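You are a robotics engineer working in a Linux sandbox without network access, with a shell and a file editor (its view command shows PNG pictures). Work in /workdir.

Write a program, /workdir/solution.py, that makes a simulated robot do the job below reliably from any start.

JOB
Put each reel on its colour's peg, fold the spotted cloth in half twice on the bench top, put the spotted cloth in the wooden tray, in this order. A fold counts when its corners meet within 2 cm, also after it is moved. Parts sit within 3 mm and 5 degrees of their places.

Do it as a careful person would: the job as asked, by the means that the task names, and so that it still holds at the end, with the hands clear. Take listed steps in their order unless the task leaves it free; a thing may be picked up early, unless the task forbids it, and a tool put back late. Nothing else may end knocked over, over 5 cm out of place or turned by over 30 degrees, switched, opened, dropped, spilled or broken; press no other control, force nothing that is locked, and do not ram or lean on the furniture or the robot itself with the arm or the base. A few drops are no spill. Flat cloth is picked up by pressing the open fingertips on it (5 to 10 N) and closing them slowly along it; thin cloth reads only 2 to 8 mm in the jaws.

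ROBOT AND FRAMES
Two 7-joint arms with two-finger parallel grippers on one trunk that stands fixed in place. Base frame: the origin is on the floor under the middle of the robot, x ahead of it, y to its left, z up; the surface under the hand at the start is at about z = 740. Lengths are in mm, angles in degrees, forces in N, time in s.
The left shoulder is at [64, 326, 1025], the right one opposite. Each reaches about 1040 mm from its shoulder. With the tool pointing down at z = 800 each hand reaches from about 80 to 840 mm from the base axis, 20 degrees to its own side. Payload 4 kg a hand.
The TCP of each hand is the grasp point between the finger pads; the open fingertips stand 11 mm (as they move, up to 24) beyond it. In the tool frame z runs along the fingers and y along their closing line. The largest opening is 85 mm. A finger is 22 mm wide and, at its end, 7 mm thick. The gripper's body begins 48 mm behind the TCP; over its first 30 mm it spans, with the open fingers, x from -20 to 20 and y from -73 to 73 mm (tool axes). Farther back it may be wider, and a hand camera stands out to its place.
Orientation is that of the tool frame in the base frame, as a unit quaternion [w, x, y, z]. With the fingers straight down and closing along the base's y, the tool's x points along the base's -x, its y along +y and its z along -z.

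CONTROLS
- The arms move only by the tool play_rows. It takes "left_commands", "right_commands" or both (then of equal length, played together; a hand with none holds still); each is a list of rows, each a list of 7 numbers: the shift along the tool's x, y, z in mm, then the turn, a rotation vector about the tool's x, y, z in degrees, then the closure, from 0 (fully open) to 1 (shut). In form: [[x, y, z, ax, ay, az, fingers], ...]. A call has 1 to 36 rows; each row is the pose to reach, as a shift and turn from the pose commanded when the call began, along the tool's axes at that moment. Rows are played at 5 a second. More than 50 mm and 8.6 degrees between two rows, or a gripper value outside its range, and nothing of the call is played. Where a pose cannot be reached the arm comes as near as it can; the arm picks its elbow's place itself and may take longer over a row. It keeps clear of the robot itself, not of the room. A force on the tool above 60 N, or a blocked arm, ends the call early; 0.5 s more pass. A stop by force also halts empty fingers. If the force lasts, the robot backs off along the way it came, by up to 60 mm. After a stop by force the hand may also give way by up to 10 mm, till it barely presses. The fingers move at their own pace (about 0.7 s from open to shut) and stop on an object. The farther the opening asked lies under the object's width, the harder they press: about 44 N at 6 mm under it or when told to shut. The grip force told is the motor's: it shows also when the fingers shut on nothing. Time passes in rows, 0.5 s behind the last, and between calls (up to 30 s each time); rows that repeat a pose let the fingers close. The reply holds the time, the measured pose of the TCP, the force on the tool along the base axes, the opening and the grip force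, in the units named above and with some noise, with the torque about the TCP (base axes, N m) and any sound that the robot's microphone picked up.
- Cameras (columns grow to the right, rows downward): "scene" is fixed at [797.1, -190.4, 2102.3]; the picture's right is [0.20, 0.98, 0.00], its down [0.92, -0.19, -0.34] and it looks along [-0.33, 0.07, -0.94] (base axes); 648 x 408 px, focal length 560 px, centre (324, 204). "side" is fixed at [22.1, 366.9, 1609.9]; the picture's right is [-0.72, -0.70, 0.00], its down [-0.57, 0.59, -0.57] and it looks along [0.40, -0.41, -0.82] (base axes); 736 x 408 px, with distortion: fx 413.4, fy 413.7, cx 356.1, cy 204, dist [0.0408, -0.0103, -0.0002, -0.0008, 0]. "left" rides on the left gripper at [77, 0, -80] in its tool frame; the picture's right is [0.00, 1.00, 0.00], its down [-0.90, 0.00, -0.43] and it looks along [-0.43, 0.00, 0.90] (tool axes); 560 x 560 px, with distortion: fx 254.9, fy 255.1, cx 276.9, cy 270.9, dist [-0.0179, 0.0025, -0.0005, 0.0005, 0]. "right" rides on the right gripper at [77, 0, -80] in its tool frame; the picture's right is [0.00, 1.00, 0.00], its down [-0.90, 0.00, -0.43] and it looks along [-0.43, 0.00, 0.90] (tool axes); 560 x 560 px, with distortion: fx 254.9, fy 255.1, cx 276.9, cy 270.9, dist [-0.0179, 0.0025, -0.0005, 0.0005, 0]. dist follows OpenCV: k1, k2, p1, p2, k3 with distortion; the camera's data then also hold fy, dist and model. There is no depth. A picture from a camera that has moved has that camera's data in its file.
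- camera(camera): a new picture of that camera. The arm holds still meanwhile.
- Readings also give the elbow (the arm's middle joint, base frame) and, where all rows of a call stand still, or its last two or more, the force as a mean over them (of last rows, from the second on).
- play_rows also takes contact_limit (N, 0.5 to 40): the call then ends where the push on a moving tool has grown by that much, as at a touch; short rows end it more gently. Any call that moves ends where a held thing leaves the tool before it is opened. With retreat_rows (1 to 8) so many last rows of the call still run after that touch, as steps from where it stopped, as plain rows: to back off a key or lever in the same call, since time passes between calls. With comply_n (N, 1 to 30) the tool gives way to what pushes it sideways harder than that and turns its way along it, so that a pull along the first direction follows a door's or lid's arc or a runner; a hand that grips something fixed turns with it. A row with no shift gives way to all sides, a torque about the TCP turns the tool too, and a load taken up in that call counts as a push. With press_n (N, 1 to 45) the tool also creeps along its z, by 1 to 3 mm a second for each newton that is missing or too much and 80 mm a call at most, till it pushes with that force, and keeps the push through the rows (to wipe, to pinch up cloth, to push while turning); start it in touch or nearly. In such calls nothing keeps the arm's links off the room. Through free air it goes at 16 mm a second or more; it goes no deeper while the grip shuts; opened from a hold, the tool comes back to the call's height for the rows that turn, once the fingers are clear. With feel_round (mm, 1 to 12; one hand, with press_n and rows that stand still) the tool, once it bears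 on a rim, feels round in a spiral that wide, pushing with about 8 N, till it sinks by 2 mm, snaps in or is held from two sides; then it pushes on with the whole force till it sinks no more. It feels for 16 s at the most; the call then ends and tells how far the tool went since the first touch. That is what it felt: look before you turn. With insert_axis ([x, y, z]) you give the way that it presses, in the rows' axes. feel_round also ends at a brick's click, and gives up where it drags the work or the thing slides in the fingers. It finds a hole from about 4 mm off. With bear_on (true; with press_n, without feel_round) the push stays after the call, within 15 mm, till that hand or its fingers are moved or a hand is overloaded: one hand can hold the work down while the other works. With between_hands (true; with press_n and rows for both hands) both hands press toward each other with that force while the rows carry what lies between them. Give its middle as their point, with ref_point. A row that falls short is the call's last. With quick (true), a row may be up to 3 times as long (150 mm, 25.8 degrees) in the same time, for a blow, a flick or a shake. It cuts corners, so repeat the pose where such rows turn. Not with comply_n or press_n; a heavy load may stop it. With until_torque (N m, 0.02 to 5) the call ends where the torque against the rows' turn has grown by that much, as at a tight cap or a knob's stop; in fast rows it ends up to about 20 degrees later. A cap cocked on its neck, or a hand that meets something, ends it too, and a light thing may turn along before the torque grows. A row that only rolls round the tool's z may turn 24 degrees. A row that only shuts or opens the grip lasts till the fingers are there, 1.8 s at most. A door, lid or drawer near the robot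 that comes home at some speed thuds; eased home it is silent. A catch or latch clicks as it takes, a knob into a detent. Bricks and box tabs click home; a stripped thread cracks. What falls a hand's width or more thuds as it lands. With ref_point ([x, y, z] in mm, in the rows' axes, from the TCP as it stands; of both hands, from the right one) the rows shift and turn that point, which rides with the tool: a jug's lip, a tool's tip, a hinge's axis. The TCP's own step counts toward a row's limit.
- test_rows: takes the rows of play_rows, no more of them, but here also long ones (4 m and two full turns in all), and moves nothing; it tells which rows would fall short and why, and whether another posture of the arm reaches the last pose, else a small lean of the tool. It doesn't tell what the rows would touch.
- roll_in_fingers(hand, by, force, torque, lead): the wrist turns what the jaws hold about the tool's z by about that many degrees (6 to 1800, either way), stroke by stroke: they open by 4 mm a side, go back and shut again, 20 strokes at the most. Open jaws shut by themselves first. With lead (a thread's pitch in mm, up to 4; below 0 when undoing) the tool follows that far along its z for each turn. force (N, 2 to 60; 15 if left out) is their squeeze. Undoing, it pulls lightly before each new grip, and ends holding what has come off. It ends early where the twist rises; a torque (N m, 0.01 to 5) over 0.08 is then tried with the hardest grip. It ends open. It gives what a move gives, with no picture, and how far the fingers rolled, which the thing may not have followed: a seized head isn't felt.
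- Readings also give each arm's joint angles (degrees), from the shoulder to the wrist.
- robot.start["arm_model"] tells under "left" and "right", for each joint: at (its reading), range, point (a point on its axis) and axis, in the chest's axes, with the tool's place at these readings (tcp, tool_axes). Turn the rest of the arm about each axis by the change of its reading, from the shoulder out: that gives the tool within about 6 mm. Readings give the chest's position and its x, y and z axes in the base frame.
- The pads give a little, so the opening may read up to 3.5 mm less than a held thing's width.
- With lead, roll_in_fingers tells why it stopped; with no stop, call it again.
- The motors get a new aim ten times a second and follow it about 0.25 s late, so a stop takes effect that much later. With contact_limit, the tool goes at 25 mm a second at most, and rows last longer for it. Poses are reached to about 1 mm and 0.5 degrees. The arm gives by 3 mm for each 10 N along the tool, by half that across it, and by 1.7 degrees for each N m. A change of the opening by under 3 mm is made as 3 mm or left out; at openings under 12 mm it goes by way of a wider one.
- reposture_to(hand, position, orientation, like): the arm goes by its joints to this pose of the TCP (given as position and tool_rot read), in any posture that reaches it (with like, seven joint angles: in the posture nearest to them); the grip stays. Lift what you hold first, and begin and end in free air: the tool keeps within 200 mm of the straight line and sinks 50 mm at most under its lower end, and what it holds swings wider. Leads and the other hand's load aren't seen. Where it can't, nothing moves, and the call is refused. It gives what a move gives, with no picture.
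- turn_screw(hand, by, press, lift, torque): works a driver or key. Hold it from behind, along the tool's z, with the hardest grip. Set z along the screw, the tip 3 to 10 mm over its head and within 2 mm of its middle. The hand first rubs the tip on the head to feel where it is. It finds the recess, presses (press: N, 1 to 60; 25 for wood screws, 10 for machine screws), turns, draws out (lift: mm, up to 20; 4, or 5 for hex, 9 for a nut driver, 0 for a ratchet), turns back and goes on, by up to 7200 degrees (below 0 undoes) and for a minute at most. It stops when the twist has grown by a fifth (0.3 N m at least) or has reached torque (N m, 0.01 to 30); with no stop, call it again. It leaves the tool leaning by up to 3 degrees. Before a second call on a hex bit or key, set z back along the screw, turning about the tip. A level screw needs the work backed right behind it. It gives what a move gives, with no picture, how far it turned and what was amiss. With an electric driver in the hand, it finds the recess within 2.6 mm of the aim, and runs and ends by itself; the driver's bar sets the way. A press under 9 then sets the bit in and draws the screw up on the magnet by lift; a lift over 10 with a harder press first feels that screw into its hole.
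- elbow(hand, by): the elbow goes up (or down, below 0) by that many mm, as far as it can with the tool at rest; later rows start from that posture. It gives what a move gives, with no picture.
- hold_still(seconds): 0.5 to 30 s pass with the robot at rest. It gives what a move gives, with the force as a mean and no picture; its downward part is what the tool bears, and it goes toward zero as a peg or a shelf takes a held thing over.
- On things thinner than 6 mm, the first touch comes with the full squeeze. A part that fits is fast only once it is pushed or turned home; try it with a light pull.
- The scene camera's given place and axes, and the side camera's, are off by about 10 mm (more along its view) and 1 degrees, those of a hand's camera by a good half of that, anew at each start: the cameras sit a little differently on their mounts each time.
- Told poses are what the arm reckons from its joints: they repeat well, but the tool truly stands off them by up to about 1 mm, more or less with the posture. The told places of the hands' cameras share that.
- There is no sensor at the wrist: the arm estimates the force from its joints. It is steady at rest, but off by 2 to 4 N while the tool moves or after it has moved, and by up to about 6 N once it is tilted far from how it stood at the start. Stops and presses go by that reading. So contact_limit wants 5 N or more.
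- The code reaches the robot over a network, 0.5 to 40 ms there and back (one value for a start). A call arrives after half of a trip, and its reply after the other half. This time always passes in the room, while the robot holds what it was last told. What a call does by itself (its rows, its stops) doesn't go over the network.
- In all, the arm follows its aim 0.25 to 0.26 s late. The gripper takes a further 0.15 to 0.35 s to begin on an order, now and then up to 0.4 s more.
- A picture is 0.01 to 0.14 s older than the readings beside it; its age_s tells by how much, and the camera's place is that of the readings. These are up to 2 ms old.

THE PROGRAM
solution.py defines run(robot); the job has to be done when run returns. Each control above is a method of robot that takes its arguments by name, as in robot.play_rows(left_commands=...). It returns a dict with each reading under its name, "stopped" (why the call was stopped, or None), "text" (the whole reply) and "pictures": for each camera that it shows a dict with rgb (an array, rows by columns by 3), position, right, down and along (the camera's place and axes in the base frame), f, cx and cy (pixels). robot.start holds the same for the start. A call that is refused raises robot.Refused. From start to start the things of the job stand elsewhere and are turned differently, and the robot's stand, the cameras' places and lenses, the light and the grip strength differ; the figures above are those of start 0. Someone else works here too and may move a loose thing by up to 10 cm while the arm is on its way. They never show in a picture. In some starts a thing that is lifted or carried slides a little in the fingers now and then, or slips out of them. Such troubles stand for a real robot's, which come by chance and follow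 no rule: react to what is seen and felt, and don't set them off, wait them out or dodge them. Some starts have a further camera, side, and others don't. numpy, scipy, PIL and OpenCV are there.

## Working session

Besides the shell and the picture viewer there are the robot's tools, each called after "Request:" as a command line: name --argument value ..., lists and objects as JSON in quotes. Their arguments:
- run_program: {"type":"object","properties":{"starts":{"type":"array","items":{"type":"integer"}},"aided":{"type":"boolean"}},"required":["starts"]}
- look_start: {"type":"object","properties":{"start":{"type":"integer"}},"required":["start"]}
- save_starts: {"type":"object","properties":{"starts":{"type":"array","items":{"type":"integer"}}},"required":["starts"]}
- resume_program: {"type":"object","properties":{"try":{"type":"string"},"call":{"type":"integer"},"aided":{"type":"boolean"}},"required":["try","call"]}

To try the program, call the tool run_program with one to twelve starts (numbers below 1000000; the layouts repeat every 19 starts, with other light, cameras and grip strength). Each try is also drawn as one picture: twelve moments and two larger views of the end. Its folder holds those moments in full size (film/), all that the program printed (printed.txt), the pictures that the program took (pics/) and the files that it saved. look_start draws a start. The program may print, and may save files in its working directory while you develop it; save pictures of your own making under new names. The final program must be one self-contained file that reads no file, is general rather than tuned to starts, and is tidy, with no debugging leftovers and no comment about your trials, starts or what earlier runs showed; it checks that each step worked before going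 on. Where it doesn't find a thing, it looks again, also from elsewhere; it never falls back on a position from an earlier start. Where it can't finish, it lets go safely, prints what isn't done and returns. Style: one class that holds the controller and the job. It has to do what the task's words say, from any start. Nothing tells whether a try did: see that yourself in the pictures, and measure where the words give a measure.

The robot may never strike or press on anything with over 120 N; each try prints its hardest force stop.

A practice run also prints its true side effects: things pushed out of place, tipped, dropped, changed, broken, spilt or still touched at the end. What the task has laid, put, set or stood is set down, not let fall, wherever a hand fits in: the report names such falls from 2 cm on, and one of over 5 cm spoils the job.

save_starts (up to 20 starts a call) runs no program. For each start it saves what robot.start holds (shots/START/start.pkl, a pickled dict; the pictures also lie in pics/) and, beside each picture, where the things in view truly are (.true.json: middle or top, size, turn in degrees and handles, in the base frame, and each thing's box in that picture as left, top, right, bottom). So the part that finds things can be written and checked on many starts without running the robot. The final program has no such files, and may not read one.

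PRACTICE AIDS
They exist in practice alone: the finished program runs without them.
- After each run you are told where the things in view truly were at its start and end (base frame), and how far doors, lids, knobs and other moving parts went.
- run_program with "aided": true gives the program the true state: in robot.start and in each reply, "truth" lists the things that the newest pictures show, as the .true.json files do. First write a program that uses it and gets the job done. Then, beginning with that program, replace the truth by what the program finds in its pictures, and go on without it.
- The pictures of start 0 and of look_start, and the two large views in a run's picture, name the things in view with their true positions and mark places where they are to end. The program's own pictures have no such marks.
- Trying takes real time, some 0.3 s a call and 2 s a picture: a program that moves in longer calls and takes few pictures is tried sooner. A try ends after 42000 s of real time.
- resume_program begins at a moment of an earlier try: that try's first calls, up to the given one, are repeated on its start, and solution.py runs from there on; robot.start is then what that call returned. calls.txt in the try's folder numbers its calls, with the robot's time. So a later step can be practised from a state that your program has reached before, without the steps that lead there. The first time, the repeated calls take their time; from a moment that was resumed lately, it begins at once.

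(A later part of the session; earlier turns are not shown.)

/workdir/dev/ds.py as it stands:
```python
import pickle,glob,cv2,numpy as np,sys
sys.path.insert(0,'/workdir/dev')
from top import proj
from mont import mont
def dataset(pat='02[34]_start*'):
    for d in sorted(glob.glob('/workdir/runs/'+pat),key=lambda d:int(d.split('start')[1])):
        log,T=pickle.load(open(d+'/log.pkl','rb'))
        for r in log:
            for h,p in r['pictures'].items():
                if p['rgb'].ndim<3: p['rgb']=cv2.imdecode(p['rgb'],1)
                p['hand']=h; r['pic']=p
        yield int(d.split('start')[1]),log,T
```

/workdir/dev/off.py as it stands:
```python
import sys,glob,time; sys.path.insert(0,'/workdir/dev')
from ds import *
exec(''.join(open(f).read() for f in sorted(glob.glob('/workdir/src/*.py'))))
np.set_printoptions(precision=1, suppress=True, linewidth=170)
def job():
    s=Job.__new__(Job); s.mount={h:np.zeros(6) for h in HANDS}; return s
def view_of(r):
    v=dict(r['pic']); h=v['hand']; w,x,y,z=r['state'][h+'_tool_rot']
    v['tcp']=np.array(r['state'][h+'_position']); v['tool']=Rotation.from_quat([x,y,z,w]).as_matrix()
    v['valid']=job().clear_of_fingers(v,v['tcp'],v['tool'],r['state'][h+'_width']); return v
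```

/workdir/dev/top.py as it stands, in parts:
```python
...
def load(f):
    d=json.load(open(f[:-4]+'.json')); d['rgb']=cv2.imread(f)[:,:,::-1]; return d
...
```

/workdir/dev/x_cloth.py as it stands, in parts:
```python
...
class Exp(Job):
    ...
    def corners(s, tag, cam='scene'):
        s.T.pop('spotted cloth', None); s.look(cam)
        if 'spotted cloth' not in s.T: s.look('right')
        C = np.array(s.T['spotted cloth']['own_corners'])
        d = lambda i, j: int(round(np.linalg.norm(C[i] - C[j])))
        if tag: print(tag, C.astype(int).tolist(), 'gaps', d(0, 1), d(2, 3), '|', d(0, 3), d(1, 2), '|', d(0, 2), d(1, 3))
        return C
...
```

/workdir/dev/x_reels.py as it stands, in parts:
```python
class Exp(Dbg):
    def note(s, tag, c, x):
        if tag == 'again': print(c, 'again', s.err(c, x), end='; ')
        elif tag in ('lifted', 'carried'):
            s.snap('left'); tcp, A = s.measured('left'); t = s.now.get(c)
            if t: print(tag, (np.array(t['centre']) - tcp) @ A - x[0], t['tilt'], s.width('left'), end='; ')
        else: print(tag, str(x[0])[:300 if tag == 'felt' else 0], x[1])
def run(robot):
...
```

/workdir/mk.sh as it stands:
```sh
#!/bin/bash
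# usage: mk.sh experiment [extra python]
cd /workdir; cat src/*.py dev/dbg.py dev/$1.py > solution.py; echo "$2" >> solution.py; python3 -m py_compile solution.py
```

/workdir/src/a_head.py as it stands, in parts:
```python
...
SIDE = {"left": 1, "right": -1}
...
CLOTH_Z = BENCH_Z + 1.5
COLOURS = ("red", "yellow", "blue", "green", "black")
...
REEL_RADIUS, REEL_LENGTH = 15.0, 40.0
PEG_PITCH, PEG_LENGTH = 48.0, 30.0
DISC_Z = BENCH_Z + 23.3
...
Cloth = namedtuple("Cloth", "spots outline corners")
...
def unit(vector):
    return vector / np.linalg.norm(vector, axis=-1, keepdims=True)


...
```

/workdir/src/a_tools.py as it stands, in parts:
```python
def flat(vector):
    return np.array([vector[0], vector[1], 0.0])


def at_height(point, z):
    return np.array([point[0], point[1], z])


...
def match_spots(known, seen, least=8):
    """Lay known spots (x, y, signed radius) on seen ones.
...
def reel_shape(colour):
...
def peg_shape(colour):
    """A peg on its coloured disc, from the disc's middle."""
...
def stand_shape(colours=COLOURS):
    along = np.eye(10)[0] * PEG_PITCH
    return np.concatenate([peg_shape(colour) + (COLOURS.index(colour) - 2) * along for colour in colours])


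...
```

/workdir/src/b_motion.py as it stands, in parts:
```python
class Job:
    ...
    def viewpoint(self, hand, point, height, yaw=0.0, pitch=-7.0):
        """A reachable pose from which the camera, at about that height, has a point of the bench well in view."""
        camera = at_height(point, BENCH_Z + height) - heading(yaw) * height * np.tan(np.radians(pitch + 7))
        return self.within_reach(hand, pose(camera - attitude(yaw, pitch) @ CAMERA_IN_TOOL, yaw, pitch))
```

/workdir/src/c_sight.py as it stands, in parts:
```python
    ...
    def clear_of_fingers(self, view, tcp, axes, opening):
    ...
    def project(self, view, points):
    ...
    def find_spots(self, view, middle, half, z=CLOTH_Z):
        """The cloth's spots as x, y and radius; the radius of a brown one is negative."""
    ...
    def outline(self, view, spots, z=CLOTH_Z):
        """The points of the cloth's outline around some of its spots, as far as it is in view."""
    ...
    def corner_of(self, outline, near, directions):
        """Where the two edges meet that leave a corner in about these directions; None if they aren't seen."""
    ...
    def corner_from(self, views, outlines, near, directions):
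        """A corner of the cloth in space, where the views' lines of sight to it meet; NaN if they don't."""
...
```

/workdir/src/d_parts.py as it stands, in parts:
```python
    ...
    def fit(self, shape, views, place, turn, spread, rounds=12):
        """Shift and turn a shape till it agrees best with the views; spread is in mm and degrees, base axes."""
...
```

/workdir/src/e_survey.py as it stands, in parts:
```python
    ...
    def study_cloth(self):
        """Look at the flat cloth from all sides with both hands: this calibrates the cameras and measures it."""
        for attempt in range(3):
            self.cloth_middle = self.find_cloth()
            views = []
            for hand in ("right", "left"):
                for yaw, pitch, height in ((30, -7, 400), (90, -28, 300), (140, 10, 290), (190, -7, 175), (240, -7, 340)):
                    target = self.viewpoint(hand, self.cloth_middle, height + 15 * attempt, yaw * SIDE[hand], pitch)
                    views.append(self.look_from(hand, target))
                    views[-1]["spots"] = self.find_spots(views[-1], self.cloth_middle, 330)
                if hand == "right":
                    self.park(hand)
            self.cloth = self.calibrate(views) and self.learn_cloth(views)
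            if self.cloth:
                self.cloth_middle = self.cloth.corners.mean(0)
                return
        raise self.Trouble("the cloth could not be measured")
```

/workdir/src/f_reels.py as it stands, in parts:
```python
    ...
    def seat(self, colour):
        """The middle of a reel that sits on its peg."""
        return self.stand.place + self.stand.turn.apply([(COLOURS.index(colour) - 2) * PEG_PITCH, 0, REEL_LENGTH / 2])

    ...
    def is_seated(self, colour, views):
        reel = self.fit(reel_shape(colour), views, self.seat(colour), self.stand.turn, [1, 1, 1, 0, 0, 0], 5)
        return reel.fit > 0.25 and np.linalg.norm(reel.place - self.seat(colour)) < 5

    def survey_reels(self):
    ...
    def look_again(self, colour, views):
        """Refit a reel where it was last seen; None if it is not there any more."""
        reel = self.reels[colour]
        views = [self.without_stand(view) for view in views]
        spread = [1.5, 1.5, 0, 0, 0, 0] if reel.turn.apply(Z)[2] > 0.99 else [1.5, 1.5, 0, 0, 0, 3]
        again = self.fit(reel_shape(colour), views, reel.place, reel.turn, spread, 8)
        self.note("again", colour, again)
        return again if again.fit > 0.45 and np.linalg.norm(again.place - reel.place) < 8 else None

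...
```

```bash
cd /workdir && cat >> dev/off.py <<'E'
def logs(pat):
    for d in sorted(glob.glob('/workdir/runs/'+pat),key=lambda d:(d.split('/')[-1][:3],int(d.split('start')[1]))):
        try: L=pickle.load(open(d+'/log.pkl','rb'))
        except FileNotFoundError: continue
        s=job(); s.mount=L['mount']
        if L['cloth']: s.cloth=Cloth(*L['cloth']); s.cloth_middle=s.cloth.corners.mean(0)
        for v in L['log']:
            v['rgb']=cv2.imdecode(v['rgb'],1); v['valid']=s.clear_of_fingers(v,*v['tcp'],v['width'])
        yield int(d.split('start')[1]),s,L['log']
def draw(s,v,P,im=None,col=(255,0,0),r=1):
    im=v['rgb'][:,:,::-1].copy() if im is None else im
    for p in s.project(v,np.atleast_2d(P)): cv2.circle(im,tuple(p.round().astype(int).tolist()),r,col,-1)
    return im
E
cat > /tmp/t.py <<'E'
exec(open('/workdir/dev/off.py').read())
np.set_printoptions(precision=2)
for st,s,V in logs('026*'):
    views=V[1:11]
    for v in views: v['spots']=s.find_spots(v,s.cloth_middle,330)
    known=s.cloth.spots
    print(st,[ (round(v['f'],1),round(v['cx'],1),v['age_s']) for v in (views[0],views[-1])])
    for v in views:
        t,sh,i,j=match_spots(known,v['spots']); a=known[i,0]+1j*known[i,1]; b=v['spots'][j,0]+1j*v['spots'][j,1]
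        k=np.vdot(a-a.mean(),b-b.mean())/np.sum(abs(a-a.mean())**2); r=b-b.mean()-k*(a-a.mean())
        print('  ',v['hand'],len(i),'shift',np.round(b.mean()-a.mean(),1),'scale %.3f rot %.2f res %.2f'%(abs(k),np.degrees(np.angle(k)),np.median(abs(r))))
    # pegs one by one
    vs=V[13:16]; b=np.array([t for v in vs for n,t in v['truth'].items() if n=='reel stand'][0]['centre'])
    P=[s.fit(peg_shape(c),vs,np.array([b[0]+(k-2)*49,b[1],DISC_Z]),Rotation.identity(),[2,2,2,0,0,0]) for k,c in enumerate(COLOURS)]
    print([(p.place-[b[0],b[1],0]).round(1).tolist() for p in P],[round(p.fit,2) for p in P])
E
python3 /tmp/t.py
```

```text
0 [(254.9, 276.9, 0.076), (254.9, 276.9, 0.068)]
   right 116 shift (-0.4+0.4j) scale 1.002 rot -0.09 res 0.29
   right 115 shift (-0.5+0.3j) scale 1.000 rot -0.09 res 0.43
   right 109 shift (-1.2-0j) scale 1.001 rot -0.08 res 0.32
   right 82 shift (-0.4-0.4j) scale 0.997 rot -0.12 res 0.28
   right 115 shift (-2.2+0.4j) scale 0.999 rot -0.09 res 0.19
   left 117 shift (-0-0j) scale 1.000 rot 0.00 res 0.11
   left 111 shift (0.4+0.2j) scale 1.002 rot -0.09 res 0.29
   left 107 shift (1.2-0.4j) scale 0.999 rot 0.01 res 0.23
   left 77 shift (-0.3+0j) scale 0.998 rot -0.05 res 0.31
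   left 114 shift (0.3+0j) scale 1.001 rot -0.02 res 0.26
[[-98.4, -0.7, 763.7], [-49.2, 0.0, 764.7], [-0.7, 0.3, 764.1], [48.2, 1.3, 765.3], [98.2, 1.2, 763.8]] [np.float64(0.76), np.float64(0.79), np.float64(0.82), np.float64(0.83), np.float64(0.74)]
1 [(254.9, 276.9, 0.031), (254.9, 276.9, 0.047)]
   right 117 shift -0j scale 1.000 rot 0.01 res 0.13
   right 116 shift (0.1+0.3j) scale 1.001 rot 0.03 res 0.14
   right 107 shift (0.3+0.4j) scale 1.001 rot 0.02 res 0.16
   right 81 shift 0.6j scale 1.002 rot 0.02 res 0.18
   right 113 shift (-0.1+0.3j) scale 1.001 rot 0.02 res 0.13
   left 103 shift (0.1+0.4j) scale 1.000 rot 0.01 res 0.20
   left 116 shift (0.1+0.6j) scale 1.002 rot 0.00 res 0.17
   left 45 shift (-0+0.2j) scale 1.001 rot -0.05 res 0.18
   left 79 shift (0.1+0.3j) scale 1.001 rot 0.02 res 0.19
   left 90 shift (0.1+0.5j) scale 1.001 rot 0.03 res 0.16
[[-99.3, -1.4, 762.2], [-49.4, -0.8, 763.4], [-0.6, -0.9, 762.8], [48.8, -0.2, 764.3], [97.9, -0.8, 763.1]] [np.float64(0.76), np.float64(0.78), np.float64(0.81), np.float64(0.82), np.float64(0.69)]
15 [(254.9, 276.9, 0.109), (254.9, 276.9, 0.118)]
   right 114 shift (-0.2+0.3j) scale 1.002 rot -0.05 res 0.25
   right 113 shift -0.3j scale 1.002 rot 0.01 res 0.23
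   right 107 shift (-0.1+0.4j) scale 0.999 rot 0.01 res 0.20
   right 77 shift (-0.1-0.1j) scale 0.999 rot 0.01 res 0.21
   right 114 shift 0.2j scale 1.000 rot 0.04 res 0.18
   left 112 shift (-0.1+0j) scale 1.000 rot 0.04 res 0.20
   left 117 shift -0j scale 1.000 rot 0.01 res 0.12
   left 86 shift (0.1-0.2j) scale 1.000 rot 0.10 res 0.16
   left 90 shift (-0.2-0.6j) scale 0.999 rot 0.04 res 0.28
   left 113 shift (-0.3-0j) scale 1.001 rot 0.04 res 0.26
[[-98.4, -0.0, 762.6], [-49.4, -0.1, 762.5], [-0.6, 0.0, 762.7], [48.4, 0.4, 763.5], [98.6, 0.4, 762.5]] [np.float64(0.76), np.float64(0.78), np.float64(0.81), np.float64(0.82), np.float64(0.71)]
```

```bash
cd /workdir && sed -i 's/PEG_PITCH, PEG_LENGTH = 48.0/PEG_PITCH, PEG_LENGTH = 49.2/' src/a_head.py && cat > /tmp/t.py <<'E'
exec(open('/workdir/dev/off.py').read())
for st,s,V in logs('026*'):
    views=V[1:11]; C=np.array(views[0]['truth']['spotted cloth']['own_corners'])
    for v in views: v['spots']=s.find_spots(v,s.cloth_middle,300)
    O=[s.outline(v,v['spots']) for v in views]
    for k in range(4):
        D=unit(np.array([flat(C[(k+1)%4]-C[k]),flat(C[k-1]-C[k])]))
        P=[s.corner_of(o,at_height(C[k],CLOTH_Z),D) for o in O]
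        print(st,k,s.corner_from(views,O,at_height(C[k],CLOTH_Z),D)-C[k],[None if p is None else (p-C[k])[:2].round(1).tolist() for p in P])
E
python3 /tmp/t.py
```

```text
0 0 [-5.6  1.3 -1.9] [None, [-4.3, -1.4], [-6.2, 0.0], None, [-8.6, 1.9], [-5.0, 1.1], None, [-1.8, -2.3], None, [-4.9, -0.6]]
0 1 [ 0.4 -0.8  3.4] [[-1.0, -1.1], None, [-3.6, -3.7], None, [-3.3, -1.7], [-0.6, -2.4], [-0.8, -4.0], [0.7, -2.6], None, [-0.3, -1.5]]
0 2 [-0.4  2.8  2. ] [[0.3, 1.8], None, [-0.8, 1.6], None, None, [0.1, 2.0], [0.2, 1.8], None, None, [1.0, 1.9]]
0 3 [-3.2  3.2 -1.2] [[-3.2, 3.5], [-3.2, 2.9], None, None, [-5.9, 2.1], [-3.3, 2.6], None, [-2.3, 2.9], None, None]
1 0 [-0.  -0.4  1.3] [[-3.9, 9.2], None, [-9.0, 9.7], None, [-4.2, 12.3], [2.1, 3.9], None, [-2.8, 8.4], None, [0.7, 3.2]]
1 1 [-2.  -2.2  1.2] [[-2.5, -2.5], [-1.7, -2.1], [-2.7, -3.0], None, [-2.3, -2.5], [-1.5, -2.1], [-2.6, -2.6], [-2.2, -2.8], None, [-3.1, -3.1]]
1 2 [ 0.6 -1.2  1.7] [None, None, [0.9, -2.5], None, None, [1.4, -2.3], [0.6, -2.4], None, None, None]
1 3 [ 0.  -0.2  1. ] [[1.1, -0.0], [1.7, 1.4], None, None, [0.5, 0.4], None, [0.8, -0.1], None, None, [1.1, -0.4]]
15 0 [-1.2  0.9 -1.8] [[-2.2, 6.4], [-2.8, 9.5], [-5.8, 5.7], None, [-3.4, 6.1], [-0.8, 3.9], None, [-3.2, 5.9], None, [-2.4, 4.1]]
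15 1 [-0.2  0.5  2.3] [[-1.4, 0.8], [-1.7, 0.1], [-1.3, 0.2], None, [-0.8, 0.1], [-0.3, -0.3], [-1.5, -1.6], [-1.0, -0.7], None, [-1.0, -0.7]]
15 2 [ 0.8 -0.1 -0.9] [[0.8, -0.4], None, [0.4, 1.7], None, None, [0.1, 1.9], [-0.3, 1.6], None, None, [0.8, 0.3]]
15 3 [-0.1  1.7  0.2] [[0.5, 2.3], [0.4, 2.1], None, None, [0.5, 2.3], None, [0.2, 1.6], None, None, [-0.0, 1.6]]
```

```bash
cd /workdir && python3 - <<'E'
p='/workdir/src/e_survey.py'; s=open(p).read()
s=s.replace('''                for yaw, pitch, height in ((30, -7, 400), (90, -28, 300), (140, 10, 290), (190, -7, 175), (240, -7, 340)):
                    target = self.viewpoint(hand, self.cloth_middle, height + 15 * attempt, yaw * SIDE[hand], pitch)
''','''                for yaw, pitch, height, x, y in CLOTH_VIEWS:
                    point = self.cloth_middle + [x, y * SIDE[hand], 0]
                    target = self.viewpoint(hand, point, height + 15 * attempt, yaw * SIDE[hand], pitch)
''')
open(p,'w').write(s)
p='/workdir/src/a_head.py'; s=open(p).read()
s=s.replace('\nPart = ','''# Yaw, pitch, height and offset from the cloth's middle of the views that calibrate a hand's camera.
CLOTH_VIEWS = ((30, -7, 400, 0, 0), (80, -28, 300, 20, -80), (100, -7, 200, -100, 120),
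               (140, 10, 290, 0, 0), (190, -7, 200, 100, 120), (240, -7, 320, -90, -90))

Part = ''')
open(p,'w').write(s)
p='/workdir/src/f_reels.py'; s=open(p).read()
s=s.replace('''        reel = self.fit(reel_shape(colour), views, self.seat(colour), self.stand.turn, [1, 1, 1, 0, 0, 0], 5)
        return reel.fit > 0.25 and np.linalg.norm(reel.place - self.seat(colour)) < 5
''','''        shape = reel_shape(colour)
        reel = self.fit(shape[shape[:, 2] > 5], views, self.seat(colour), self.stand.turn, [1, 1, 0.5, 0, 0, 0], 4)
        self.dbg = reel
        return reel.fit > 0.2 and np.linalg.norm(reel.place - self.seat(colour)) < 5
''').replace("again.fit > 0.45","again.fit > 0.3")
open(p,'w').write(s)
E
cat > /tmp/t.py <<'E'
exec(open('/workdir/dev/off.py').read())
for st,s,V in logs('026*'):
    for vs in (V[13:16],V[-3:]):
        b=np.array([t for v in vs for n,t in v['truth'].items() if n=='reel stand'][0]['centre'])
        s.stand=s.fit(stand_shape(),vs,at_height(b,DISC_Z),Rotation.identity(),[2,2,2,4,1,1],16)
        out=[]
        for c in COLOURS: ok=s.is_seated(c,vs); out.append(f'{c} {ok} {s.dbg.fit:.2f} {s.dbg.place-s.seat(c)}')
        print(st,s.stand.place-at_height(b,DISC_Z),s.stand.turn.as_euler('ZYX',degrees=True),round(s.stand.fit,2),out)
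E
python3 /tmp/t.py; ./mk.sh x_reels; sed -i "s/\[:300 if tag == 'felt' else 0\]/[:0]/" dev/x_reels.py; ./mk.sh x_reels
```

```text
0 [-0.3  0.2  0.4] [ 0.6 -0.1  0.1] 0.81 ['red False 0.16 [ 5.4  4.2 -2.2]', 'yellow False 0.12 [ 1.6  3.9 -1.6]', 'blue False 0.07 [2.5 3.1 0.3]', 'green False 0.05 [-0.2  1.9  0.4]', 'black False 0.05 [ 1.5 -0.5 -0.6]']
0 [-0.7  0.3  0.3] [0.5 0.4 0.3] 0.76 ['red True 0.75 [ 0.6  0.3 -0.4]', 'yellow False 0.11 [ 2.6  0.8 -2.4]', 'blue False 0.07 [2.6 3.1 0.2]', 'green False 0.06 [-0.3  1.8  0.3]', 'black False 0.08 [-3.2 -1.8 -1.6]']
1 [-0.4 -1.  -0.4] [ 0.1 -0.  -0.2] 0.79 ['red False 0.18 [ 3.7  3.9 -1.9]', 'yellow False 0.13 [ 1.   3.1 -0.8]', 'blue False 0.10 [ 4.1  3.6 -1.2]', 'green False 0.07 [-0.6  2.2  0.3]', 'black False 0.06 [1.1 3.4 0.2]']
1 [ 0.6 -2.2 -0.4] [-0.3  0.2 -1.9] 0.77 ['red False 0.12 [ 8.6  9.5 -2.9]', 'yellow False 0.18 [ 4.5 11.2 -3.2]', 'blue False 0.64 [ 2.6 10.1 -2.8]', 'green False 0.00 [ 0.7  0.3 -0. ]', 'black False 0.00 [ 0.7  0.3 -0. ]']
15 [-0.   0.2 -0.6] [ 0.1 -0.   0.2] 0.79 ['red False 0.16 [ 5.4  2.9 -3. ]', 'yellow False 0.14 [ 2.2  1.8 -1.5]', 'blue False 0.09 [ 1.5  2.6 -1.7]', 'green False 0.08 [-0.8  2.3 -0.2]', 'black False 0.12 [-2.6 -1.2 -2.6]']
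15 [-0.  -0.3 -0.5] [-0.3  0.2  0.2] 0.64 ['red True 0.73 [ 0.3  0.3 -1.1]', 'yellow True 0.70 [ 0.4  0.3 -0.7]', 'blue False 0.10 [ 2.2  2.5 -2. ]', 'green False 0.08 [-1.2  2.  -0.5]', 'black False 0.14 [-3.2 -1.3 -2.9]']
```

Request:
run_program --starts '[0,1,2,11,14]' --aided true

```text
start 0: the program ran to its end; ended at 153 s after 86 calls; force stops 0; side effects: reel yellow is still touched; picture: runs/027_start0/film.png
truly, at the start (base frame, mm): red waxed thread reel middle [431.0, 271.0, 769.0], turned -25.0 degrees; yellow waxed thread reel middle [553.0, 245.0, 769.0], turned -90.0 degrees; blue waxed thread reel middle [354.0, 322.0, 754.0], turned 174.0 degrees; green waxed thread reel middle [299.0, 238.0, 769.0], turned -101.0 degrees; black waxed thread reel middle [426.0, 216.0, 769.0], turned -104.0 degrees; spotted cloth middle [501.0, -94.0, 741.0], its own corners [[370.0, 112.0, 741.0], [327.0, -248.0, 741.0], [624.0, -292.0, 741.0], [667.0, 68.0, 742.0]], 100% lying open; bench top top [635.0, -155.0, 740.0], turned -90.0 degrees; sewing tray top [391.0, -423.0, 745.0], turned -95.0 degrees; reel board middle [435.0, 200.0, 747.0], turned -90.0 degrees; reel stand middle [435.0, 160.0, 771.0], turned -90.0 degrees; wooden tray middle [391.0, -423.0, 752.0], turned -95.0 degrees
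truly, at the end (base frame, mm): red waxed thread reel middle [431.0, 273.0, 769.0], turned -26.0 degrees; yellow waxed thread reel middle [382.0, 161.0, 813.0], turned -92.0 degrees; blue waxed thread reel middle [354.0, 322.0, 754.0], turned 174.0 degrees; green waxed thread reel middle [479.0, 161.0, 783.0], turned -103.0 degrees; black waxed thread reel middle [528.0, 159.0, 783.0], turned -35.0 degrees; spotted cloth middle [501.0, -94.0, 741.0], its own corners [[370.0, 111.0, 741.0], [327.0, -248.0, 741.0], [624.0, -292.0, 741.0], [667.0, 68.0, 742.0]], 100% lying open; bench top top [635.0, -155.0, 740.0], turned -90.0 degrees; sewing tray top [391.0, -423.0, 745.0], turned -95.0 degrees; reel stand middle [430.0, 162.0, 771.0], turned -92.0 degrees; reel board middle [432.0, 202.0, 747.0], turned -92.0 degrees; wooden tray middle [391.0, -423.0, 752.0], turned -95.0 degrees; teal t-shirt middle [629.0, -646.0, 772.0], its own corners (two of the hem, then the upper outer ends) [[541.0, -654.0, 742.0], [614.0, -641.0, 741.0], [674.0, -744.0, 741.0], [570.0, -570.0, 741.0]], the middle of its top edge [716.0, -669.0, 742.0], 21% lying open
cal 0.34 [ 0.6  1.9 11.6 -0.1  0.2 -0.5] corners [[-2.3, 0.1], [-2.8, -0.2], [-1.6, 1.0], [-1.2, 1.3]] 46.6
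stand [-0.9  0.  -0.8] [0.1 0.  1.2] 0.81 [] red [-1.1  0.3 -0.5] 0/0 0.60 | yellow [-0.6  0.3 -1. ] 0/0 0.60 | blue [-1.7  0.4 -1. ] 90/90 0.74 | green [-1.1 -0.1 -0.3] 0/0 0.65 | black [-0.8  0.2 -0.6] 0/0 0.56
black again [-0.2  0.7 -0.6] 0/0 0.73; lifted [ 0.7 -0.1 -0.3] 0 30.0; carried [ 0.9  0.7 -0.8] 0 30.0; inserted  [-0.1 -0.1 -0.1]
green again [-1.6  0.6 -0.3] 0/0 0.76; lifted [ 1.5  0.3 -0.6] 0 29.1; carried [ 1.8  0.3 -0.2] 0 29.1; inserted  [-0.1 -0.4 28.5]
felt  [-5.8  2.1 -0.2]
yellow again [-1.1  0.1 -1. ] 0/0 0.70; lifted [ 1.7  0.5 -0.5] 0 30.0; carried [ 1.2  0.4 -0.4] 0 30.0; inserted  [ 0.5 -1.1 29.6]
felt  [-4.9  1.5 29.4]
TROUBLE the yellow reel does not go onto its peg []

start 1: the program ran to its end; ended at 81 s after 52 calls; force stops 0; side effects: none; picture: runs/027_start1/film.png
truly, at the start (base frame, mm): red waxed thread reel middle [313.0, 4.0, 754.0], turned -89.0 degrees; yellow waxed thread reel middle [478.0, 118.0, 769.0], turned -160.0 degrees; blue waxed thread reel middle [329.0, 127.0, 760.0], turned -171.0 degrees; green waxed thread reel middle [423.0, 154.0, 764.0], turned 129.0 degrees; black waxed thread reel middle [534.0, 74.0, 769.0], turned -113.0 degrees; spotted cloth middle [568.0, -244.0, 741.0], its own corners [[479.0, -20.0, 757.0], [368.0, -361.0, 741.0], [650.0, -462.0, 741.0], [761.0, -118.0, 742.0]], 100% lying open; bench top top [685.0, -305.0, 740.0], turned -90.0 degrees; sewing tray top [491.0, -572.0, 745.0], turned -90.0 degrees; reel stand middle [485.0, 10.0, 771.0], turned -90.0 degrees; reel board middle [485.0, 50.0, 747.0], turned -90.0 degrees; wooden tray middle [491.0, -572.0, 752.0], turned -90.0 degrees
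truly, at the end (base frame, mm): red waxed thread reel middle [313.0, 4.0, 754.0], turned -89.0 degrees; yellow waxed thread reel middle [478.0, 118.0, 769.0], turned -160.0 degrees; blue waxed thread reel middle [329.0, 127.0, 760.0], turned -171.0 degrees; green waxed thread reel middle [423.0, 154.0, 764.0], turned 129.0 degrees; black waxed thread reel middle [534.0, 74.0, 769.0], turned -113.0 degrees; spotted cloth middle [568.0, -244.0, 741.0], its own corners [[479.0, -20.0, 757.0], [368.0, -361.0, 741.0], [650.0, -462.0, 741.0], [761.0, -118.0, 742.0]], 100% lying open; bench top top [685.0, -305.0, 740.0], turned -90.0 degrees; sewing tray top [491.0, -572.0, 745.0], turned -90.0 degrees; wooden tray middle [491.0, -572.0, 752.0], turned -90.0 degrees; teal t-shirt middle [679.0, -796.0, 772.0], its own corners (two of the hem, then the upper outer ends) [[592.0, -803.0, 742.0], [664.0, -791.0, 741.0], [725.0, -894.0, 741.0], [620.0, -720.0, 741.0]], the middle of its top edge [766.0, -819.0, 742.0], 21% lying open; reel stand middle [485.0, 10.0, 771.0], turned -90.0 degrees; reel board middle [485.0, 50.0, 747.0], turned -90.0 degrees
cal 0.14 [-2.3  2.4 -8.1 -0.1  0.2  0.2] corners [[0.0, 0.5], [-0.7, -2.3], [0.4, -0.5], [1.2, -0.8]] 42.8
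stand [-0.3 -1.  -0.3] [0.1 0.  0.5] 0.79 [] red [-0.7 -1.9 -0.5] 90/90 0.57 | yellow [-0.1 -0.3  0.1] 0/0 0.47 | blue [-1.8 -0.2 -1.9] 0/0 0.46 | green [-0.4  0.8 -0.2] 16/18 0.68 | black [-265.6 -375.7   12.4] 33/0 0.98
black again [-316.  -357.7   12.4] 33/0 0.76; TROUBLE no room for the hand []

start 2: the program ran to its end; ended at 138 s after 88 calls; force stops 0; side effects: reel red is still touched; picture: runs/027_start2/film.png
truly, at the start (base frame, mm): red waxed thread reel middle [485.0, 145.0, 769.0], turned -90.0 degrees; yellow waxed thread reel middle [603.0, 145.0, 769.0], turned -90.0 degrees; blue waxed thread reel middle [363.0, 168.0, 769.0], turned 83.0 degrees; green waxed thread reel middle [375.0, 111.0, 769.0], turned -101.0 degrees; black waxed thread reel middle [437.0, 156.0, 769.0], turned -53.0 degrees; spotted cloth middle [536.0, -180.0, 741.0], its own corners [[422.0, 33.0, 756.0], [350.0, -319.0, 741.0], [641.0, -385.0, 741.0], [714.0, -32.0, 742.0]], 100% lying open; bench top top [685.0, -255.0, 740.0], turned -90.0 degrees; sewing tray top [494.0, -509.0, 745.0], turned -94.0 degrees; reel stand middle [485.0, 60.0, 771.0], turned -90.0 degrees; reel board middle [485.0, 100.0, 747.0], turned -90.0 degrees; wooden tray middle [494.0, -509.0, 752.0], turned -94.0 degrees
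truly, at the end (base frame, mm): red waxed thread reel middle [379.0, 60.0, 809.0], turned -90.0 degrees; yellow waxed thread reel middle [439.0, 60.0, 783.0], turned -90.0 degrees; blue waxed thread reel middle [366.0, 168.0, 769.0], turned 83.0 degrees; green waxed thread reel middle [538.0, 59.0, 783.0], turned -29.0 degrees; black waxed thread reel middle [440.0, 156.0, 769.0], turned -54.0 degrees; spotted cloth middle [536.0, -180.0, 741.0], its own corners [[422.0, 32.0, 757.0], [350.0, -319.0, 741.0], [641.0, -385.0, 741.0], [714.0, -32.0, 742.0]], 100% lying open; bench top top [685.0, -255.0, 740.0], turned -90.0 degrees; sewing tray top [494.0, -509.0, 745.0], turned -94.0 degrees; reel stand middle [488.0, 60.0, 771.0], turned -90.0 degrees; reel board middle [488.0, 100.0, 747.0], turned -90.0 degrees; wooden tray middle [494.0, -509.0, 752.0], turned -94.0 degrees; teal t-shirt middle [679.0, -746.0, 772.0], its own corners (two of the hem, then the upper outer ends) [[591.0, -754.0, 742.0], [664.0, -741.0, 741.0], [724.0, -844.0, 741.0], [620.0, -670.0, 741.0]], the middle of its top edge [766.0, -769.0, 742.0], 21% lying open
cal 0.30 [ 4.7 -1.2 -6.5 -0.6  0.4  0.1] corners [[-0.2, 1.3], [-1.6, -0.7], [0.3, -3.2], [0.7, -2.2]] 41.2
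stand [-0.4  0.1 -0.7] [-0.3  0.2 -0.1] 0.73 [] red [ 0.2  0.6 -0.1] 0/0 0.47 | yellow [ 0.8 -0.8  0. ] 0/0 0.46 | blue [-1.   1.9 -1.1] 0/0 0.46 | green [-1.1  0.9 -0.4] 0/0 0.49 | black [ 0.1  1.5 -1. ] 0/0 0.45
green again [-2.   0.6 -0.4] 0/0 0.68; lifted [ 1.7  0.3 -0.4] 0 30.0; carried [ 1.   0.4 -0.6] 0 30.0; inserted  [ 0.3  0.7 27.9]
felt  [ 5.   0.1 -6.4]
yellow again [-0.6 -0.9  0. ] 0/0 0.62; lifted [ 1.   0.3 -0.3] 0 30.0; carried [ 1.3  1.1 -0.1] 0 30.0; inserted  [ 0.2  0.7 30.3]
felt  [ 2.4  0.8 -3.2]
red again [-0.2 -1.5 -0.1] 0/0 0.63; lifted [ 1.6  0.9 -0.6] 0 30.0; carried [ 0.8  0.5 -0. ] 0 30.0; inserted  [-0.3 -0.2 29.5]
felt  [-4.9 -0.6 22.7]
TROUBLE the red reel does not go onto its peg ['stopped in row 2 (left hand): it sank and bears again, or is held from two sides; the commanded pose is now the measured one']

start 11: the program ran to its end; ended at 191 s after 141 calls; force stops 0; side effects: none; picture: runs/027_start11/film.png
truly, at the start (base frame, mm): red waxed thread reel middle [594.0, 208.0, 760.0], turned -68.0 degrees; yellow waxed thread reel middle [595.0, 116.0, 760.0], turned -104.0 degrees; blue waxed thread reel middle [256.0, 176.0, 754.0], turned -81.0 degrees; green waxed thread reel middle [276.0, 131.0, 760.0], turned -98.0 degrees; black waxed thread reel middle [451.0, 188.0, 769.0], turned -44.0 degrees; spotted cloth middle [455.0, -145.0, 741.0], its own corners [[301.0, 44.0, 741.0], [300.0, -319.0, 741.0], [600.0, -327.0, 741.0], [601.0, 35.0, 742.0]], 100% lying open; bench top top [635.0, -205.0, 740.0], turned -90.0 degrees; sewing tray top [405.0, -511.0, 745.0], turned -89.0 degrees; reel board middle [435.0, 150.0, 747.0], turned -90.0 degrees; reel stand middle [435.0, 110.0, 771.0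], turned -90.0 degrees; wooden tray middle [405.0, -511.0, 752.0], turned -89.0 degrees
truly, at the end (base frame, mm): red waxed thread reel middle [338.0, 109.0, 783.0], turned -70.0 degrees; yellow waxed thread reel middle [387.0, 108.0, 783.0], turned -105.0 degrees; blue waxed thread reel middle [437.0, 109.0, 783.0], turned -97.0 degrees; green waxed thread reel middle [485.0, 108.0, 783.0], turned -47.0 degrees; black waxed thread reel middle [534.0, 109.0, 783.0], turned -36.0 degrees; spotted cloth middle [455.0, -145.0, 741.0], its own corners [[301.0, 44.0, 741.0], [300.0, -319.0, 741.0], [600.0, -327.0, 741.0], [601.0, 35.0, 742.0]], 100% lying open; bench top top [635.0, -205.0, 740.0], turned -90.0 degrees; sewing tray top [405.0, -511.0, 745.0], turned -89.0 degrees; reel stand middle [436.0, 109.0, 771.0], turned -90.0 degrees; reel board middle [436.0, 149.0, 747.0], turned -90.0 degrees; wooden tray middle [405.0, -511.0, 752.0], turned -89.0 degrees; teal t-shirt middle [629.0, -696.0, 772.0], its own corners (two of the hem, then the upper outer ends) [[542.0, -703.0, 742.0], [614.0, -691.0, 741.0], [674.0, -794.0, 741.0], [570.0, -620.0, 741.0]], the middle of its top edge [716.0, -719.0, 742.0], 21% lying open
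cal 0.17 [-0.2 -1.   4.8  0.3 -0.3 -0.2] corners [[-0.1, 0.1], [0.4, 0.2], [1.0, -0.3], [0.5, 0.7]] 42.8
stand [-0.2 -0.5 -0.4] [ 0.1 -0.   0.5] 0.81 [] red [ 1.6 -0.2 -0.6] 0/0 0.66 | yellow [0.3 0.1 0.4] 0/0 0.56 | blue [-0.1  0.  -0. ] 90/90 0.71 | green [-1.2 -0.5 -0.7] 0/0 0.66 | black [ 0.1 -0.2  0.1] 0/0 0.57
yellow again [-0.2  0.1  0.4] 0/0 0.66; lifted [ 0.7 -0.2  0.7] 0 29.3; carried [ 0.3 -0.2  0.5] 0 29.3; inserted  [ 0.3 -0.5 29.9]
felt  [ 0.5  0.2 -2.9]
green again [-0.4  1.1 -0.7] 0/0 0.78; lifted [ 0.  -0.4 -0.9] 0 29.3; carried [ 0.3  0.4 -0.7] 0 29.3; inserted  [-0.4 -0.5 -0.6]
blue again [ 0.1  0.3 -0. ] 90/90 0.77; carried [-0.3  0.1 -0.5] 176 28.8; blue again [-1.9 -0.7 -6. ] 0/176 0.69; lifted [ 0.7  0.7 -0.3] 180 29.5; carried [ 1.1  0.5 -0.4] 180 29.5; inserted  [ 0.1  0.3 -0.6]
black again [-0.1 -0.   0.1] 0/0 0.70; lifted [ 0.6  0.2 -0.4] 0 30.0; carried [ 0.   0.8 -0.1] 0 30.0; inserted  [ 0.4 -0.4  0.2]
red again [-0.8 -0.3 -0.6] 0/0 0.74; lifted [ 1.8 -0.1 -1.1] 0 29.5; carried [ 1.7  0.6 -1.5] 0 29.5; inserted  [ 0.   0.  -1.1]
['red', 'yellow', 'blue', 'green', 'black']

start 14: the program ran to its end; ended at 74 s after 46 calls; force stops 0; side effects: none; picture: runs/027_start14/film.png
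truly, at the start (base frame, mm): red waxed thread reel middle [488.0, 164.0, 769.0], turned 33.0 degrees; yellow waxed thread reel middle [603.0, 145.0, 769.0], turned -90.0 degrees; blue waxed thread reel middle [302.0, 131.0, 755.0], turned -88.0 degrees; green waxed thread reel middle [426.0, 145.0, 769.0], turned -90.0 degrees; black waxed thread reel middle [544.0, 145.0, 769.0], turned -90.0 degrees; spotted cloth middle [497.0, -232.0, 742.0], its own corners [[409.0, -6.0, 741.0], [297.0, -350.0, 741.0], [575.0, -438.0, 752.0], [691.0, -107.0, 742.0]], 100% lying open; bench top top [685.0, -255.0, 740.0], turned -90.0 degrees; sewing tray top [494.0, -515.0, 745.0], turned -84.0 degrees; reel board middle [485.0, 100.0, 747.0], turned -90.0 degrees; reel stand middle [485.0, 60.0, 771.0], turned -90.0 degrees
truly, at the end (base frame, mm): red waxed thread reel middle [488.0, 164.0, 769.0], turned 33.0 degrees; yellow waxed thread reel middle [603.0, 145.0, 769.0], turned -90.0 degrees; blue waxed thread reel middle [302.0, 131.0, 755.0], turned -88.0 degrees; green waxed thread reel middle [426.0, 145.0, 769.0], turned -90.0 degrees; black waxed thread reel middle [544.0, 145.0, 769.0], turned -90.0 degrees; spotted cloth middle [497.0, -232.0, 742.0], its own corners [[409.0, -6.0, 741.0], [297.0, -350.0, 741.0], [575.0, -438.0, 752.0], [691.0, -107.0, 742.0]], 100% lying open; bench top top [685.0, -255.0, 740.0], turned -90.0 degrees; sewing tray top [494.0, -515.0, 745.0], turned -84.0 degrees; wooden tray middle [494.0, -515.0, 752.0], turned -84.0 degrees; teal t-shirt middle [679.0, -746.0, 772.0], its own corners (two of the hem, then the upper outer ends) [[592.0, -753.0, 742.0], [664.0, -741.0, 741.0], [724.0, -844.0, 741.0], [620.0, -670.0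, 741.0]], the middle of its top edge [766.0, -769.0, 742.0], 21% lying open; reel stand middle [485.0, 60.0, 771.0], turned -90.0 degrees; reel board middle [485.0, 100.0, 747.0], turned -90.0 degrees
cal 0.28 [ 2.8 -0.8 -5.7 -0.5  1.3 -0.2] corners [[0.1, 0.4], [-1.0, -0.5], [4.3, -13.6], [1.4, 0.3]] 43.0
stand [-0.5 -0.3 -1. ] [-0.4  0.1 -0.5] 0.77 [] red [ 0.3  0.8 -1.1] 0/0 0.50 | yellow [ 0.2 -0.6 -0.7] 0/0 0.48 | blue [-2.   0.7 -2.4] 90/91 0.67 | green [-0.9  0.8 -1.7] 0/0 0.47 | black [-274.5 -385.9   17.7] 24/0 1.00
black again [-275.4 -386.4   17.7] 24/0 0.62; TROUBLE the black reel was missed []
```

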